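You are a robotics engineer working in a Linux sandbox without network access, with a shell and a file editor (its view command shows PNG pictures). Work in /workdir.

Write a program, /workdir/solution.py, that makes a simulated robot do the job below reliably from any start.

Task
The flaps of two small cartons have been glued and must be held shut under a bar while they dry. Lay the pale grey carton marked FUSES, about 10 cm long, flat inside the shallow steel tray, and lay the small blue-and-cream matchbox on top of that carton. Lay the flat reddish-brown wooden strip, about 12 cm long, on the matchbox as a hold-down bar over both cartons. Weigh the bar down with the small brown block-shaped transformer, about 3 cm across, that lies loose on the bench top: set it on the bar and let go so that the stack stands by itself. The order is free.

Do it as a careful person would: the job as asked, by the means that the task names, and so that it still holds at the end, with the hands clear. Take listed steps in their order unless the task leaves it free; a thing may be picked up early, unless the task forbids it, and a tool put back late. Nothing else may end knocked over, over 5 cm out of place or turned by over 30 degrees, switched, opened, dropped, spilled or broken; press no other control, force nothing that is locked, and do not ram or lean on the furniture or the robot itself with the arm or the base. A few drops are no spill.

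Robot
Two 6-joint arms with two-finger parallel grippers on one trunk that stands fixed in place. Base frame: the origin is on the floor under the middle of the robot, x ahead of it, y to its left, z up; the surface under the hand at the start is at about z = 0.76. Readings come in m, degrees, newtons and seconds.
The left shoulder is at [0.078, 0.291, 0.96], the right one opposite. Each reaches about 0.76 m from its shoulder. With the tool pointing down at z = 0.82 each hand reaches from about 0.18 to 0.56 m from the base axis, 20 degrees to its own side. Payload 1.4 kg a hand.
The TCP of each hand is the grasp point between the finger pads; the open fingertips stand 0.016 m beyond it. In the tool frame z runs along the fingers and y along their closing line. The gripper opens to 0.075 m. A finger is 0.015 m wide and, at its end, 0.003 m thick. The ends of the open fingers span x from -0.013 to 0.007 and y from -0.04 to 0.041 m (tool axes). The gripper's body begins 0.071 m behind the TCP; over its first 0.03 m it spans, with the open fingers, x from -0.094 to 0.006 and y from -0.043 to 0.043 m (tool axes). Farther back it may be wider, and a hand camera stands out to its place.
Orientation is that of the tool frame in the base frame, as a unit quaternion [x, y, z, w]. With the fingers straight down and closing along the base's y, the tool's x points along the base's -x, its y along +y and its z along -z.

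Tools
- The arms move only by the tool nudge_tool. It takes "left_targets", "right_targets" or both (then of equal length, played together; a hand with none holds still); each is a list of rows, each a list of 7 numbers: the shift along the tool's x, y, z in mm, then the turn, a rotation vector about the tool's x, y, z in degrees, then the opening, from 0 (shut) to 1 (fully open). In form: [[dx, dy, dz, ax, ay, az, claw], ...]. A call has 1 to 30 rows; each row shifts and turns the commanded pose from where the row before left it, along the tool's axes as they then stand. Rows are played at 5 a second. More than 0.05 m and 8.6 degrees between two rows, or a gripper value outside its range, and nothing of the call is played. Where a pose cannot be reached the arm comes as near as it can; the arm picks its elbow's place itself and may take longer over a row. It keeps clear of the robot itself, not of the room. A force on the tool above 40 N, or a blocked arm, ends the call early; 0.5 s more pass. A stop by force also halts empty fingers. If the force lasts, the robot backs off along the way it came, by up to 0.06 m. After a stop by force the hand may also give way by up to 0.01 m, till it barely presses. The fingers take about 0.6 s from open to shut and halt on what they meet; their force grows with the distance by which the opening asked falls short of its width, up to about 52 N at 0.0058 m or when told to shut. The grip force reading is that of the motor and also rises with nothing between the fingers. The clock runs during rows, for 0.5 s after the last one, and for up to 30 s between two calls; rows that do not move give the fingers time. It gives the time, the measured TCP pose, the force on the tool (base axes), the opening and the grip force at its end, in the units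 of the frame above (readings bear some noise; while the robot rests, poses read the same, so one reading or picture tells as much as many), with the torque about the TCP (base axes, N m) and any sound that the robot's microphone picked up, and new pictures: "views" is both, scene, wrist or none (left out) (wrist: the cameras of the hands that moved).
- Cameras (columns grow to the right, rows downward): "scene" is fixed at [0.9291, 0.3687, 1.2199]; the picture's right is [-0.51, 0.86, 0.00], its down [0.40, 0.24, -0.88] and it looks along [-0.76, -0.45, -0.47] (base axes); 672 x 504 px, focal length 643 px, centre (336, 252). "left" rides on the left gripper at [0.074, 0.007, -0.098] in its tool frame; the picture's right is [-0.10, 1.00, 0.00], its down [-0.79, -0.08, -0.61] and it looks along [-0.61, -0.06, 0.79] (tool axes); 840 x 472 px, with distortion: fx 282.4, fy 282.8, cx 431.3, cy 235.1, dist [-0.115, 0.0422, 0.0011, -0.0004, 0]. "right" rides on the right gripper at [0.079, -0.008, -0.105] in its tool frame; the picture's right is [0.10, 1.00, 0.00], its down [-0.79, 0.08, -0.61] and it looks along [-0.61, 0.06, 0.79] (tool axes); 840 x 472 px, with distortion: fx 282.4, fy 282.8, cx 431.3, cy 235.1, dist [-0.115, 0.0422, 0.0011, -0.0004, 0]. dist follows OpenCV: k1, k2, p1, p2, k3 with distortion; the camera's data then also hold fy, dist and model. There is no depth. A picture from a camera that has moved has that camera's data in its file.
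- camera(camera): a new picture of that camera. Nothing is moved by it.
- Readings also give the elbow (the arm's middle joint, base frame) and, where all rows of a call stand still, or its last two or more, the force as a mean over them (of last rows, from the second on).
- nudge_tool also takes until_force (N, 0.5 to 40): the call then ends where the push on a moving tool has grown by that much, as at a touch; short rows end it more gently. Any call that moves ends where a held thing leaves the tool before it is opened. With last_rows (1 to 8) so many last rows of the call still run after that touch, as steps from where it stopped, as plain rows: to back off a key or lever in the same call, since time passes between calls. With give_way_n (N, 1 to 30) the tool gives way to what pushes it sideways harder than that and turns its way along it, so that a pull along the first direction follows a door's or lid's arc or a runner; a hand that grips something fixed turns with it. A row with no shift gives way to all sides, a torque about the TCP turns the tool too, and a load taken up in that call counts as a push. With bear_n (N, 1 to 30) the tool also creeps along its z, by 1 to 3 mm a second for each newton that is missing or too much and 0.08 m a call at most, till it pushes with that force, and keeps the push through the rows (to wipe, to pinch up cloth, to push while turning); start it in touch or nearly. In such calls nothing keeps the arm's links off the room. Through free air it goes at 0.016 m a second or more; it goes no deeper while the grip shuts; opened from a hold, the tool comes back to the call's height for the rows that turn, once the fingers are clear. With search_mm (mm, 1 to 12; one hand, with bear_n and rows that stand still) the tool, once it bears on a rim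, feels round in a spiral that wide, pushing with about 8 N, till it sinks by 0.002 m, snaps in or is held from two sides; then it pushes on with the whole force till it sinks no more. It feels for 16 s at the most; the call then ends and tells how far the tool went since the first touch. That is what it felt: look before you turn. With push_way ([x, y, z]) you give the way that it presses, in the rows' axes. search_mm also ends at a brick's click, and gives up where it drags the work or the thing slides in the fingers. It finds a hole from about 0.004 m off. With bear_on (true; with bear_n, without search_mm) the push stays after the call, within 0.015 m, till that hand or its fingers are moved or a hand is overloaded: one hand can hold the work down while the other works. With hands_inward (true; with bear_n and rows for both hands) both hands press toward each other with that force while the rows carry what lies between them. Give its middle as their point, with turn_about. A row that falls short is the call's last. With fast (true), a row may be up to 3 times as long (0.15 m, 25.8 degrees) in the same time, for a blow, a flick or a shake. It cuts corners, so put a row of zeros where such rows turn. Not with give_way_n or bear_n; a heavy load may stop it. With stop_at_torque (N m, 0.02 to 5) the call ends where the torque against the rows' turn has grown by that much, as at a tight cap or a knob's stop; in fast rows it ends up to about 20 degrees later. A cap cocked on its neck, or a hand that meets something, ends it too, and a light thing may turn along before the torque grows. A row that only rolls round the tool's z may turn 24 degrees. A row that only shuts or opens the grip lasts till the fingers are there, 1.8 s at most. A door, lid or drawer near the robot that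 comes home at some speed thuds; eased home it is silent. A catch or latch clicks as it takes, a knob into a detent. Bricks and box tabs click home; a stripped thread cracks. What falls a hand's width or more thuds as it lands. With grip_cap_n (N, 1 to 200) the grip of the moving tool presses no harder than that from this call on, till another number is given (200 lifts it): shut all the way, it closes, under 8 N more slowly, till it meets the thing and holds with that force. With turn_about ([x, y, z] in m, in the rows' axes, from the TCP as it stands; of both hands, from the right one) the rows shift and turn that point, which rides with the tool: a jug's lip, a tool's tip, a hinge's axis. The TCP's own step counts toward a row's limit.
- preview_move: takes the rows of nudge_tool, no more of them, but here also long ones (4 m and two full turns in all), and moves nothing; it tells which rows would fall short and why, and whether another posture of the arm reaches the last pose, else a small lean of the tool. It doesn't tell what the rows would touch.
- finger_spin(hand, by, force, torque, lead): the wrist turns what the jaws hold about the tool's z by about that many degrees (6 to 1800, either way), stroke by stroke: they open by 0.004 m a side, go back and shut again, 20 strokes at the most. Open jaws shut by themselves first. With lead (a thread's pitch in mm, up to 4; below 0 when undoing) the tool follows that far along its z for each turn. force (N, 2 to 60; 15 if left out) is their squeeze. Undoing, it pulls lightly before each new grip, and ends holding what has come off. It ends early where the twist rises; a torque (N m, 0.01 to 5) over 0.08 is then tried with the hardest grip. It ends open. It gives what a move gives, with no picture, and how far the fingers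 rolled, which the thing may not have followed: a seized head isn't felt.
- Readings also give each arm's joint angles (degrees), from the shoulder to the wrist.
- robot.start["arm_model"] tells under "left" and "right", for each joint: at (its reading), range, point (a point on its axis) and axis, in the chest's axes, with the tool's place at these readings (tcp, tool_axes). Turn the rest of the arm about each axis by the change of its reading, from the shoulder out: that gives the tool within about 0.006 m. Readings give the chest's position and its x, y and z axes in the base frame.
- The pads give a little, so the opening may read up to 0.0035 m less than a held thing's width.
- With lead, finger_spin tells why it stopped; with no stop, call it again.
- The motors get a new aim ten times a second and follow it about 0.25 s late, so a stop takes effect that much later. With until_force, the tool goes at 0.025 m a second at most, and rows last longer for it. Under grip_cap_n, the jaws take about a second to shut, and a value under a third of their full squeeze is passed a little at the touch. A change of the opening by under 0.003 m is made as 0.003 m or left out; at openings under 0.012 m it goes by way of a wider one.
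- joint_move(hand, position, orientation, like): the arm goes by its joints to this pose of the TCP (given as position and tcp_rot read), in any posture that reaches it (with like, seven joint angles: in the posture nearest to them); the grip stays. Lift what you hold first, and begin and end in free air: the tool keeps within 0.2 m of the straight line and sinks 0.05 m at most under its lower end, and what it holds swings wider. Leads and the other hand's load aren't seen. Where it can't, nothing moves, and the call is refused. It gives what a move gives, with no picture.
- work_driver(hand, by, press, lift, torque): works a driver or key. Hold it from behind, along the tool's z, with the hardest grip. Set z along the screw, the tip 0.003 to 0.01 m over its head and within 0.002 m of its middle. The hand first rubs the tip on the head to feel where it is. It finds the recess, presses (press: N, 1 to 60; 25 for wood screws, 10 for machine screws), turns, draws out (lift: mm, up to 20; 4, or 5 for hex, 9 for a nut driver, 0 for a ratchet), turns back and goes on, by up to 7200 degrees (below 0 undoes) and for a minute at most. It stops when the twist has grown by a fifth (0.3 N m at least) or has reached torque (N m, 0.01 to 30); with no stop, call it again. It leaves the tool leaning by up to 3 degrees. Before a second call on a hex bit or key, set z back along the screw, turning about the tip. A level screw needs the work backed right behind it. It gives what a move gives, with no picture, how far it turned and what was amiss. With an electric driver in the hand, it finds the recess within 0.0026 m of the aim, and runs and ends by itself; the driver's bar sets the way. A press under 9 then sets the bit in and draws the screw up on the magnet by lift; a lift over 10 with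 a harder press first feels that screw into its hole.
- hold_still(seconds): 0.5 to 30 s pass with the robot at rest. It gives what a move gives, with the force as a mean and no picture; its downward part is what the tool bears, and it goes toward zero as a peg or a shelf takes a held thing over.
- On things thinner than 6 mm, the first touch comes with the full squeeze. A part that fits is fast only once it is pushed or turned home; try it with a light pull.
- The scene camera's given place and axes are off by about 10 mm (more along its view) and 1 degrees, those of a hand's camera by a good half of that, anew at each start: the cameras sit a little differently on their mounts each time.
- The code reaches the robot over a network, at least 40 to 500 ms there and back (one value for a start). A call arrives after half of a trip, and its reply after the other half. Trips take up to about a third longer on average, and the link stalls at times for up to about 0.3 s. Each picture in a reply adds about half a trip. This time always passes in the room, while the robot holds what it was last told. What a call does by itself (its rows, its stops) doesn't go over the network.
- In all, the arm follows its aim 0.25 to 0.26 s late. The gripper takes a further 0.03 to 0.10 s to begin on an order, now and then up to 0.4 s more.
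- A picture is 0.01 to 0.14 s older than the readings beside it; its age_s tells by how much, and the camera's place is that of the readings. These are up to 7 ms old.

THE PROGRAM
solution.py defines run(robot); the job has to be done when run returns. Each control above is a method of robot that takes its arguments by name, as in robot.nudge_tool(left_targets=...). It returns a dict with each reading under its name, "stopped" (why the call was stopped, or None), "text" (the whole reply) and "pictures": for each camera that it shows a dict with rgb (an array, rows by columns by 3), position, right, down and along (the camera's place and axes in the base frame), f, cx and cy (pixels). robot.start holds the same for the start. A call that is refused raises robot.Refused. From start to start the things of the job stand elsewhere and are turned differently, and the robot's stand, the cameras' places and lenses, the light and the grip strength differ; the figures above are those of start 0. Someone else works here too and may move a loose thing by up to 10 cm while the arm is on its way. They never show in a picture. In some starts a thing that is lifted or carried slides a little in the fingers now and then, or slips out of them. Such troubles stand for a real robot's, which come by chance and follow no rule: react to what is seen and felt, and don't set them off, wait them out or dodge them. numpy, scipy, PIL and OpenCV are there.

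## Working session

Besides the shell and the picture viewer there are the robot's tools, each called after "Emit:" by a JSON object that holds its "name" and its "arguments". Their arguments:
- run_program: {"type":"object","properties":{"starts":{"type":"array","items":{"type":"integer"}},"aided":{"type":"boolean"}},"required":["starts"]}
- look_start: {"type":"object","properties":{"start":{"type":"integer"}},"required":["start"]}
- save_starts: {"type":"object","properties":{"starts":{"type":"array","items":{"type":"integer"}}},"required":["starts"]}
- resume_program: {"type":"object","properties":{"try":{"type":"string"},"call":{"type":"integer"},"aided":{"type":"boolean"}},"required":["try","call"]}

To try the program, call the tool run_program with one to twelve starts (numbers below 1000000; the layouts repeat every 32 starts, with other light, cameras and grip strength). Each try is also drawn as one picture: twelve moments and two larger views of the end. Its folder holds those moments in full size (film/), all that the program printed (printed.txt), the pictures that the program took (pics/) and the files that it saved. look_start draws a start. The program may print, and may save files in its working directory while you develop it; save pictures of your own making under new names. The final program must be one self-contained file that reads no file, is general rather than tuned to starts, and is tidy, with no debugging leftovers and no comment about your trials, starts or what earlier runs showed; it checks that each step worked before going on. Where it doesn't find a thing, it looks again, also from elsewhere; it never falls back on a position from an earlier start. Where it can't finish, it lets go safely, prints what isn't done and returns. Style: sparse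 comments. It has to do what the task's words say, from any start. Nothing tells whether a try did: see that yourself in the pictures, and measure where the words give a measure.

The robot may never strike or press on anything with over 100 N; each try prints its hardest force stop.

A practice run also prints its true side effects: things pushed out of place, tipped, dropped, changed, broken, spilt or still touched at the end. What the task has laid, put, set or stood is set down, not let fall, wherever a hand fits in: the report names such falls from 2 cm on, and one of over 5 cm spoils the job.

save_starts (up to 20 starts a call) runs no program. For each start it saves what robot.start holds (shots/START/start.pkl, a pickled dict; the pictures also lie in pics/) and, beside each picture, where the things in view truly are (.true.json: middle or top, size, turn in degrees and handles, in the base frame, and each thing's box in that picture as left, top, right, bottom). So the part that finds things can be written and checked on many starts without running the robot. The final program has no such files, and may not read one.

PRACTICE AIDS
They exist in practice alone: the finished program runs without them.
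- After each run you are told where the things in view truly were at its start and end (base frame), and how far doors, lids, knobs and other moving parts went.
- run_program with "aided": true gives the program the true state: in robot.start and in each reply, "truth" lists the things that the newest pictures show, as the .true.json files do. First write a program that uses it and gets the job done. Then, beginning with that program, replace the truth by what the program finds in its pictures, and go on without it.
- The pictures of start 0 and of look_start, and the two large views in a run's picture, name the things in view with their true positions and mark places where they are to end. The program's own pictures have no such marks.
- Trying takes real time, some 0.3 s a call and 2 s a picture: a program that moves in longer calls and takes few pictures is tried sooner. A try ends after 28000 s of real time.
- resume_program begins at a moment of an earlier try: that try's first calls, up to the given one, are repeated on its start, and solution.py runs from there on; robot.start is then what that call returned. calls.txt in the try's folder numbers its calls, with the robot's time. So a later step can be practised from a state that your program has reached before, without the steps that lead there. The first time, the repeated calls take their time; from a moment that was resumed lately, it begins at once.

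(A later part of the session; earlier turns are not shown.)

Emit:
{"name": "run_program", "arguments": {"starts": [1000,1001,1002,1003,1004,1005,1006,1007,1008,1009,1010,1011]}}

```text
start 1000: the program ran to its end; ended at 360 s after 222 calls; force stops 0; side effects: none; picture: runs/030_start1000/film.png
truly, at the start (base frame, m): fuse box middle [0.424, -0.115, 0.775], turned 73.0 degrees; parts tray middle [0.598, 0.023, 0.77], turned 38.0 degrees; matchbox middle [0.303, -0.025, 0.767], turned -160.0 degrees; wooden offcut middle [0.441, 0.011, 0.766], turned -45.0 degrees; small transformer middle [0.629, 0.134, 0.769], turned 45.0 degrees; opened television middle [0.493, -0.576, 0.926], turned 78.0 degrees; inner mains lead middle [0.407, -0.641, 0.775]; anode lead middle [0.528, -0.486, 0.897]; yoke harness middle [0.517, -0.541, 0.867]; neck board harness middle [0.595, -0.585, 0.874]; TV main board middle [0.572, -0.493, 0.807], turned 78.0 degrees; red speaker wire middle [0.508, -0.703, 0.781]; AA battery middle [0.577, -0.129, 0.767], turned 138.0 degrees; AA battery middle [0.556, -0.15, 0.767], turned 130.0 degrees
truly, at the end (base frame, m): fuse box middle [0.6, 0.024, 0.779], turned 128.0 degrees; parts tray middle [0.598, 0.023, 0.77], turned 38.0 degrees; matchbox middle [0.601, 0.025, 0.801], turned 128.0 degrees; wooden offcut middle [0.602, 0.025, 0.814], turned 38.0 degrees; small transformer middle [0.601, 0.026, 0.829], turned 68.0 degrees
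truly, parts that move: sprung battery contact slides from 0 (shut) to 4 (open) mm: -0 at the start, -0 to -0 on the way, -0 at the end; black test button slides from 0 (shut) to 1 (open) mm: -0 at the start, -0 to -0 on the way, -0 at the end; tester switch turns from -10 (shut) to 10 (open) degrees: -10 at the start, -10 to -10 on the way, -10 at the end
Done: the carton, matchbox, strip and transformer stand stacked in the tray.

start 1001: the program ran to its end; ended at 364 s after 216 calls; force stops 0; side effects: none; picture: runs/030_start1001/film.png
truly, at the start (base frame, m): fuse box middle [0.339, -0.152, 0.775], turned 104.0 degrees; parts tray middle [0.523, -0.074, 0.77], turned -79.0 degrees; matchbox middle [0.24, -0.11, 0.767], turned -147.0 degrees; wooden offcut middle [0.397, 0.001, 0.766], turned -142.0 degrees; small transformer middle [0.559, 0.064, 0.769], turned 45.0 degrees; AA battery middle [0.486, -0.221, 0.767], turned 130.0 degrees; AA battery middle [0.507, -0.2, 0.767], turned 138.0 degrees; dusting brush middle [0.535, -0.371, 0.766], turned 115.0 degrees; black test button middle [0.601, -0.244, 0.78], slid to -0.0 (shut 0.0, open 0.001); battery checker middle [0.608, -0.212, 0.775], turned -143.0 degrees; sprung battery contact middle [0.614, -0.178, 0.785], slid to -0.0 (shut 0.0, open 0.004); anode lead middle [0.458, -0.557, 0.897]; opened television middle [0.423, -0.647, 0.926], turned 78.0 degrees; solder reel middle [0.679, -0.367, 0.773], turned 5.0 degrees; yoke harness middle [0.446, -0.612, 0.867]; TV main board middle [0.501, -0.564, 0.807], turned 78.0 degrees
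truly, at the end (base frame, m): fuse box middle [0.52, -0.076, 0.779], turned 11.0 degrees; parts tray middle [0.52, -0.075, 0.77], turned -79.0 degrees; matchbox middle [0.521, -0.075, 0.801], turned -170.0 degrees; wooden offcut middle [0.527, -0.076, 0.814], turned 102.0 degrees; small transformer middle [0.524, -0.075, 0.829], turned 26.0 degrees
truly, parts that move: black test button slides from 0 (shut) to 1 (open) mm: -0 at the start, -0 to -0 on the way, -0 at the end; sprung battery contact slides from 0 (shut) to 4 (open) mm: -0 at the start, -0 to -0 on the way, -0 at the end; tester switch turns from -10 (shut) to 10 (open) degrees: -10 at the start, -10 to -10 on the way, -10 at the end
Done: the carton, matchbox, strip and transformer stand stacked in the tray.

start 1002: the program ran to its end; ended at 379 s after 222 calls; force stops 0; side effects: none; picture: runs/030_start1002/film.png
truly, at the start (base frame, m): fuse box middle [0.38, -0.17, 0.775], turned -158.0 degrees; parts tray middle [0.571, -0.037, 0.77], turned -14.0 degrees; matchbox middle [0.371, -0.023, 0.767], turned -120.0 degrees; wooden offcut middle [0.5, 0.105, 0.766], turned -126.0 degrees; small transformer middle [0.629, 0.064, 0.769], turned 45.0 degrees; AA battery middle [0.556, -0.221, 0.767], turned 130.0 degrees; AA battery middle [0.577, -0.2, 0.767], turned 138.0 degrees; dusting brush middle [0.606, -0.371, 0.766], turned 115.0 degrees; black test button middle [0.671, -0.244, 0.78], slid to -0.0 (shut 0.0, open 0.001); sprung battery contact middle [0.684, -0.178, 0.785], slid to -0.0 (shut 0.0, open 0.004); battery checker middle [0.679, -0.212, 0.775], turned -143.0 degrees; anode lead middle [0.528, -0.557, 0.897]
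truly, at the end (base frame, m): fuse box middle [0.58, -0.03, 0.779], turned -104.0 degrees; parts tray middle [0.572, -0.035, 0.77], turned -14.0 degrees; matchbox middle [0.58, -0.029, 0.801], turned -105.0 degrees; wooden offcut middle [0.577, -0.027, 0.814], turned 165.0 degrees; small transformer middle [0.578, -0.028, 0.829], turned 75.0 degrees
truly, parts that move: black test button slides from 0 (shut) to 1 (open) mm: -0 at the start, -0 to -0 on the way, -0 at the end; sprung battery contact slides from 0 (shut) to 4 (open) mm: -0 at the start, -0 to -0 on the way, -0 at the end
Done: the carton, matchbox, strip and transformer stand stacked in the tray.

start 1003: the program ran to its end; ended at 541 s after 276 calls; force stops 0; side effects: none; picture: runs/030_start1003/film.png
truly, at the start (base frame, m): fuse box middle [0.371, -0.248, 0.775], turned 122.0 degrees; parts tray middle [0.544, 0.006, 0.77], turned -120.0 degrees; matchbox middle [0.395, -0.042, 0.767], turned 86.0 degrees; wooden offcut middle [0.494, 0.181, 0.766], turned -91.0 degrees; small transformer middle [0.594, 0.099, 0.769], turned 45.0 degrees; AA battery middle [0.521, -0.186, 0.767], turned 130.0 degrees; AA battery middle [0.542, -0.164, 0.767], turned 138.0 degrees; dusting brush middle [0.57, -0.335, 0.766], turned 115.0 degrees; sprung battery contact middle [0.649, -0.143, 0.785], slid to -0.0 (shut 0.0, open 0.004); black test button middle [0.636, -0.209, 0.78], slid to -0.0 (shut 0.0, open 0.001); battery checker middle [0.643, -0.177, 0.775], turned -143.0 degrees; anode lead middle [0.493, -0.522, 0.897]
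truly, at the end (base frame, m): fuse box middle [0.545, 0.007, 0.779], turned 150.0 degrees; parts tray middle [0.544, 0.006, 0.77], turned -120.0 degrees; matchbox middle [0.546, 0.008, 0.801], turned 150.0 degrees; wooden offcut middle [0.546, 0.008, 0.814], turned 31.0 degrees; small transformer middle [0.544, 0.009, 0.829], turned 91.0 degrees
truly, parts that move: sprung battery contact slides from 0 (shut) to 4 (open) mm: -0 at the start, -0 to -0 on the way, -0 at the end; black test button slides from 0 (shut) to 1 (open) mm: -0 at the start, -0 to -0 on the way, -0 at the end; tester switch turns from -10 (shut) to 10 (open) degrees: -10 at the start, -10 to -10 on the way, -10 at the end
Trying again: things have moved since the step was planned
Done: the carton, matchbox, strip and transformer stand stacked in the tray.

start 1004: the program ran to its end; ended at 391 s after 225 calls; force stops 0; side effects: none; picture: runs/030_start1004/film.png
truly, at the start (base frame, m): fuse box middle [0.267, -0.061, 0.775], turned -146.0 degrees; parts tray middle [0.482, -0.086, 0.77], turned 40.0 degrees; matchbox middle [0.327, -0.003, 0.767], turned 70.0 degrees; wooden offcut middle [0.439, 0.067, 0.766], turned 45.0 degrees; small transformer middle [0.594, 0.099, 0.769], turned 45.0 degrees; AA battery middle [0.521, -0.186, 0.767], turned 130.0 degrees; AA battery middle [0.542, -0.164, 0.767], turned 138.0 degrees; dusting brush middle [0.57, -0.335, 0.766], turned 115.0 degrees; sprung battery contact middle [0.649, -0.143, 0.785], slid to -0.0 (shut 0.0, open 0.004); battery checker middle [0.643, -0.177, 0.775], turned -143.0 degrees; anode lead middle [0.493, -0.521, 0.897]
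truly, at the end (base frame, m): fuse box middle [0.483, -0.086, 0.779], turned 130.0 degrees; parts tray middle [0.482, -0.086, 0.77], turned 40.0 degrees; matchbox middle [0.483, -0.088, 0.801], turned 130.0 degrees; wooden offcut middle [0.484, -0.088, 0.814], turned 40.0 degrees; small transformer middle [0.485, -0.086, 0.829], turned 40.0 degrees
truly, parts that move: sprung battery contact slides from 0 (shut) to 4 (open) mm: -0 at the start, -0 to -0 on the way, -0 at the end; black test button slides from 0 (shut) to 1 (open) mm: -0 at the start, -0 to -0 on the way, -0 at the end; tester switch turns from -10 (shut) to 10 (open) degrees: -10 at the start, -10 to -10 on the way, -10 at the end
Done: the carton, matchbox, strip and transformer stand stacked in the tray.

start 1005: the program ran to its end; ended at 377 s after 214 calls; force stops 0; side effects: none; picture: runs/030_start1005/film.png
truly, at the start (base frame, m): fuse box middle [0.34, -0.189, 0.775], turned 21.0 degrees; parts tray middle [0.585, -0.092, 0.77], turned -48.0 degrees; matchbox middle [0.226, -0.129, 0.767], turned -10.0 degrees; wooden offcut middle [0.375, -0.027, 0.766], turned -125.0 degrees; small transformer middle [0.594, 0.028, 0.769], turned 45.0 degrees; AA battery middle [0.521, -0.256, 0.767], turned 130.0 degrees; AA battery middle [0.542, -0.235, 0.767], turned 138.0 degrees; dusting brush middle [0.57, -0.406, 0.766], turned 115.0 degrees; black test button middle [0.636, -0.279, 0.78], slid to -0.0 (shut 0.0, open 0.001); sprung battery contact middle [0.649, -0.213, 0.785], slid to -0.0 (shut 0.0, open 0.004); battery checker middle [0.643, -0.248, 0.775], turned -143.0 degrees; anode lead middle [0.493, -0.592, 0.897]; opened television middle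 [0.458, -0.682, 0.926], turned 78.0 degrees
truly, at the end (base frame, m): fuse box middle [0.588, -0.091, 0.779], turned 42.0 degrees; parts tray middle [0.586, -0.092, 0.77], turned -48.0 degrees; matchbox middle [0.585, -0.089, 0.801], turned 42.0 degrees; wooden offcut middle [0.582, -0.091, 0.814], turned 162.0 degrees; small transformer middle [0.581, -0.09, 0.829], turned -18.0 degrees
truly, parts that move: black test button slides from 0 (shut) to 1 (open) mm: -0 at the start, -0 to -0 on the way, -0 at the end; sprung battery contact slides from 0 (shut) to 4 (open) mm: -0 at the start, -0 to -0 on the way, -0 at the end; tester switch turns from -10 (shut) to 10 (open) degrees: -10 at the start, -10 to -10 on the way, -10 at the end
Done: the carton, matchbox, strip and transformer stand stacked in the tray.

start 1006: the program ran to its end; ended at 365 s after 224 calls; force stops 0; side effects: none; picture: runs/030_start1006/film.png
truly, at the start (base frame, m): fuse box middle [0.365, -0.18, 0.775], turned -15.0 degrees; parts tray middle [0.533, 0.003, 0.77], turned -90.0 degrees; matchbox middle [0.229, -0.033, 0.767], turned 17.0 degrees; wooden offcut middle [0.356, 0.043, 0.766], turned 40.0 degrees; small transformer middle [0.559, 0.134, 0.769], turned 45.0 degrees; AA battery middle [0.486, -0.15, 0.767], turned 130.0 degrees; AA battery middle [0.507, -0.129, 0.767], turned 138.0 degrees; dusting brush middle [0.535, -0.3, 0.766], turned 115.0 degrees; black test button middle [0.601, -0.173, 0.78], slid to -0.0 (shut 0.0, open 0.001); sprung battery contact middle [0.614, -0.107, 0.785], slid to -0.0 (shut 0.0, open 0.004); battery checker middle [0.608, -0.142, 0.775], turned -143.0 degrees; anode lead middle [0.458,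 -0.486, 0.897]; solder reel middle [0.679, -0.296, 0.773], turned 5.0 degrees; yoke harness middle [0.446, -0.541, 0.867]; opened television middle [0.423, -0.576, 0.926], turned 78.0 degrees; TV main board middle [0.501, -0.493, 0.807], turned 78.0 degrees
truly, at the end (base frame, m): fuse box middle [0.538, 0.003, 0.779], turned -180.0 degrees; parts tray middle [0.533, 0.003, 0.77], turned -90.0 degrees; matchbox middle [0.539, 0.002, 0.801], turned 0.0 degrees; wooden offcut middle [0.539, 0.003, 0.814], turned -90.0 degrees; small transformer middle [0.539, 0.005, 0.829], turned 31.0 degrees
truly, parts that move: black test button slides from 0 (shut) to 1 (open) mm: -0 at the start, -0 to -0 on the way, -0 at the end; sprung battery contact slides from 0 (shut) to 4 (open) mm: -0 at the start, -0 to -0 on the way, -0 at the end; tester switch turns from -10 (shut) to 10 (open) degrees: -10 at the start, -10 to -10 on the way, -10 at the end
Done: the carton, matchbox, strip and transformer stand stacked in the tray.

start 1007: the program ran to its end; ended at 327 s after 213 calls; force stops 0; side effects: none; picture: runs/030_start1007/film.png
truly, at the start (base frame, m): fuse box middle [0.37, -0.114, 0.775], turned 174.0 degrees; parts tray middle [0.508, 0.042, 0.77], turned 146.0 degrees; matchbox middle [0.349, 0.011, 0.767], turned -34.0 degrees; wooden offcut middle [0.395, 0.131, 0.766], turned 93.0 degrees; small transformer middle [0.559, 0.134, 0.769], turned 45.0 degrees; AA battery middle [0.486, -0.15, 0.767], turned 130.0 degrees; AA battery middle [0.507, -0.129, 0.767], turned 138.0 degrees; dusting brush middle [0.535, -0.3, 0.766], turned 115.0 degrees; black test button middle [0.601, -0.173, 0.78], slid to -0.0 (shut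 0.0, open 0.001); sprung battery contact middle [0.614, -0.107, 0.785], slid to -0.0 (shut 0.0, open 0.004); battery checker middle [0.608, -0.142, 0.775], turned -143.0 degrees; anode lead middle [0.458, -0.486, 0.897]
truly, at the end (base frame, m): fuse box middle [0.509, 0.042, 0.779], turned -123.0 degrees; parts tray middle [0.508, 0.042, 0.77], turned 146.0 degrees; matchbox middle [0.508, 0.043, 0.801], turned 58.0 degrees; wooden offcut middle [0.507, 0.045, 0.814], turned 147.0 degrees; small transformer middle [0.507, 0.045, 0.829], turned 56.0 degrees
truly, parts that move: black test button slides from 0 (shut) to 1 (open) mm: -0 at the start, -0 to -0 on the way, -0 at the end; sprung battery contact slides from 0 (shut) to 4 (open) mm: -0 at the start, -0 to -0 on the way, -0 at the end; tester switch turns from -10 (shut) to 10 (open) degrees: -10 at the start, -10 to -10 on the way, -10 at the end
Trying again: things have moved since the step was planned
Done: the carton, matchbox, strip and transformer stand stacked in the tray.

start 1008: the program ran to its end; ended at 374 s after 216 calls; force stops 0; side effects: none; picture: runs/030_start1008/film.png
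truly, at the start (base frame, m): fuse box middle [0.324, -0.208, 0.775], turned -11.0 degrees; parts tray middle [0.529, -0.088, 0.77], turned -18.0 degrees; matchbox middle [0.298, 0.02, 0.767], turned 142.0 degrees; wooden offcut middle [0.397, 0.068, 0.766], turned 58.0 degrees; small transformer middle [0.559, 0.064, 0.769], turned 45.0 degrees; AA battery middle [0.486, -0.221, 0.767], turned 130.0 degrees; AA battery middle [0.507, -0.2, 0.767], turned 138.0 degrees; dusting brush middle [0.535, -0.371, 0.766], turned 115.0 degrees; sprung battery contact middle [0.614, -0.178, 0.785], slid to -0.0 (shut 0.0, open 0.004); black test button middle [0.601, -0.244, 0.78], slid to -0.0 (shut 0.0, open 0.001); battery checker middle [0.608, -0.212, 0.775], turned -143.0 degrees; anode lead middle [0.458, -0.557, 0.897]
truly, at the end (base frame, m): fuse box middle [0.531, -0.089, 0.779], turned 73.0 degrees; parts tray middle [0.529, -0.088, 0.77], turned -18.0 degrees; matchbox middle [0.532, -0.088, 0.801], turned 72.0 degrees; wooden offcut middle [0.531, -0.087, 0.814], turned -18.0 degrees; small transformer middle [0.531, -0.086, 0.829], turned 71.0 degrees
truly, parts that move: sprung battery contact slides from 0 (shut) to 4 (open) mm: -0 at the start, -0 to -0 on the way, -0 at the end; black test button slides from 0 (shut) to 1 (open) mm: -0 at the start, -0 to -0 on the way, -0 at the end; tester switch turns from -10 (shut) to 10 (open) degrees: -10 at the start, -10 to -10 on the way, -10 at the end
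Done: the carton, matchbox, strip and transformer stand stacked in the tray.

start 1009: the program ran to its end; ended at 414 s after 215 calls; force stops 0; side effects: none; picture: runs/030_start1009/film.png
truly, at the start (base frame, m): fuse box middle [0.226, -0.155, 0.775], turned -66.0 degrees; parts tray middle [0.42, -0.026, 0.77], turned -128.0 degrees; matchbox middle [0.267, -0.038, 0.767], turned 74.0 degrees; wooden offcut middle [0.385, 0.119, 0.766], turned -168.0 degrees; small transformer middle [0.559, 0.134, 0.769], turned 45.0 degrees; AA battery middle [0.486, -0.15, 0.767], turned 130.0 degrees; AA battery middle [0.507, -0.129, 0.767], turned 138.0 degrees; dusting brush middle [0.535, -0.3, 0.766], turned 115.0 degrees; battery checker middle [0.608, -0.142, 0.775], turned -143.0 degrees
truly, at the end (base frame, m): fuse box middle [0.42, -0.022, 0.779], turned -39.0 degrees; parts tray middle [0.42, -0.025, 0.77], turned -128.0 degrees; matchbox middle [0.422, -0.023, 0.801], turned 141.0 degrees; wooden offcut middle [0.423, -0.022, 0.814], turned -130.0 degrees; small transformer middle [0.421, -0.025, 0.829], turned -115.0 degrees
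truly, parts that move: black test button slides from 0 (shut) to 1 (open) mm: -0 at the start, -0 to -0 on the way, -0 at the end; sprung battery contact slides from 0 (shut) to 4 (open) mm: -0 at the start, -0 to -0 on the way, -0 at the end; tester switch turns from -10 (shut) to 10 (open) degrees: -10 at the start, -10 to -10 on the way, -10 at the end
Done: the carton, matchbox, strip and transformer stand stacked in the tray.

start 1010: the program ran to its end; ended at 459 s after 260 calls; force stops 0; side effects: none; picture: runs/030_start1010/film.png
truly, at the start (base frame, m): fuse box middle [0.293, -0.268, 0.775], turned 166.0 degrees; parts tray middle [0.498, -0.137, 0.77], turned 50.0 degrees; matchbox middle [0.344, -0.071, 0.767], turned 19.0 degrees; wooden offcut middle [0.518, 0.021, 0.766], turned -128.0 degrees; small transformer middle [0.629, 0.064, 0.769], turned 45.0 degrees; AA battery middle [0.556, -0.221, 0.767], turned 130.0 degrees; AA battery middle [0.577, -0.2, 0.767], turned 138.0 degrees; dusting brush middle [0.606, -0.371, 0.766], turned 115.0 degrees; anode lead middle [0.528, -0.557, 0.897]; opened television middle [0.493, -0.647, 0.926], turned 78.0 degrees; battery checker middle [0.679, -0.212, 0.775], turned -143.0 degrees
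truly, at the end (base frame, m): fuse box middle [0.5, -0.134, 0.779], turned 140.0 degrees; parts tray middle [0.498, -0.137, 0.77], turned 50.0 degrees; matchbox middle [0.501, -0.134, 0.801], turned -40.0 degrees; wooden offcut middle [0.501, -0.134, 0.814], turned -130.0 degrees; small transformer middle [0.502, -0.133, 0.829], turned 51.0 degrees
truly, parts that move: black test button slides from 0 (shut) to 1 (open) mm: -0 at the start, -0 to -0 on the way, -0 at the end; sprung battery contact slides from 0 (shut) to 4 (open) mm: -0 at the start, -0 to -0 on the way, -0 at the end; tester switch turns from -10 (shut) to 10 (open) degrees: -10 at the start, -10 to -10 on the way, -10 at the end
Trying again: the right arm stopped: stopped in row 5 (right hand): the held thing left the tool; the commanded pose is now the measured one
Trying again: things have moved since the step was planned
Done: the carton, matchbox, strip and transformer stand stacked in the tray.

start 1011: the program ran to its end; ended at 360 s after 212 calls; force stops 0; side effects: none; picture: runs/030_start1011/film.png
truly, at the start (base frame, m): fuse box middle [0.467, -0.193, 0.775], turned -94.0 degrees; parts tray middle [0.583, -0.028, 0.77], turned 60.0 degrees; matchbox middle [0.419, -0.083, 0.767], turned 166.0 degrees; wooden offcut middle [0.535, 0.118, 0.766], turned 10.0 degrees; small transformer middle [0.665, 0.099, 0.769], turned 45.0 degrees; AA battery middle [0.592, -0.186, 0.767], turned 130.0 degrees; AA battery middle [0.613, -0.164, 0.767], turned 138.0 degrees; dusting brush middle [0.641, -0.335, 0.766], turned 115.0 degrees; black test button middle [0.707, -0.209, 0.78], slid to -0.0 (shut 0.0, open 0.001); sprung battery contact middle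 [0.72, -0.143, 0.785], slid to -0.0 (shut 0.0, open 0.004); battery checker middle [0.714, -0.177, 0.775], turned -143.0 degrees; anode lead middle [0.564, -0.522, 0.897]; opened television middle [0.529, -0.611, 0.926], turned 78.0 degrees
truly, at the end (base frame, m): fuse box middle [0.583, -0.026, 0.779], turned -30.0 degrees; parts tray middle [0.583, -0.028, 0.77], turned 60.0 degrees; matchbox middle [0.582, -0.026, 0.801], turned 151.0 degrees; wooden offcut middle [0.58, -0.026, 0.814], turned 61.0 degrees; small transformer middle [0.579, -0.025, 0.829], turned 61.0 degrees
truly, parts that move: black test button slides from 0 (shut) to 1 (open) mm: -0 at the start, -0 to -0 on the way, -0 at the end; sprung battery contact slides from 0 (shut) to 4 (open) mm: -0 at the start, -0 to -0 on the way, -0 at the end; tester switch turns from -10 (shut) to 10 (open) degrees: -10 at the start, -10 to -10 on the way, -10 at the end
Done: the carton, matchbox, strip and transformer stand stacked in the tray.
```

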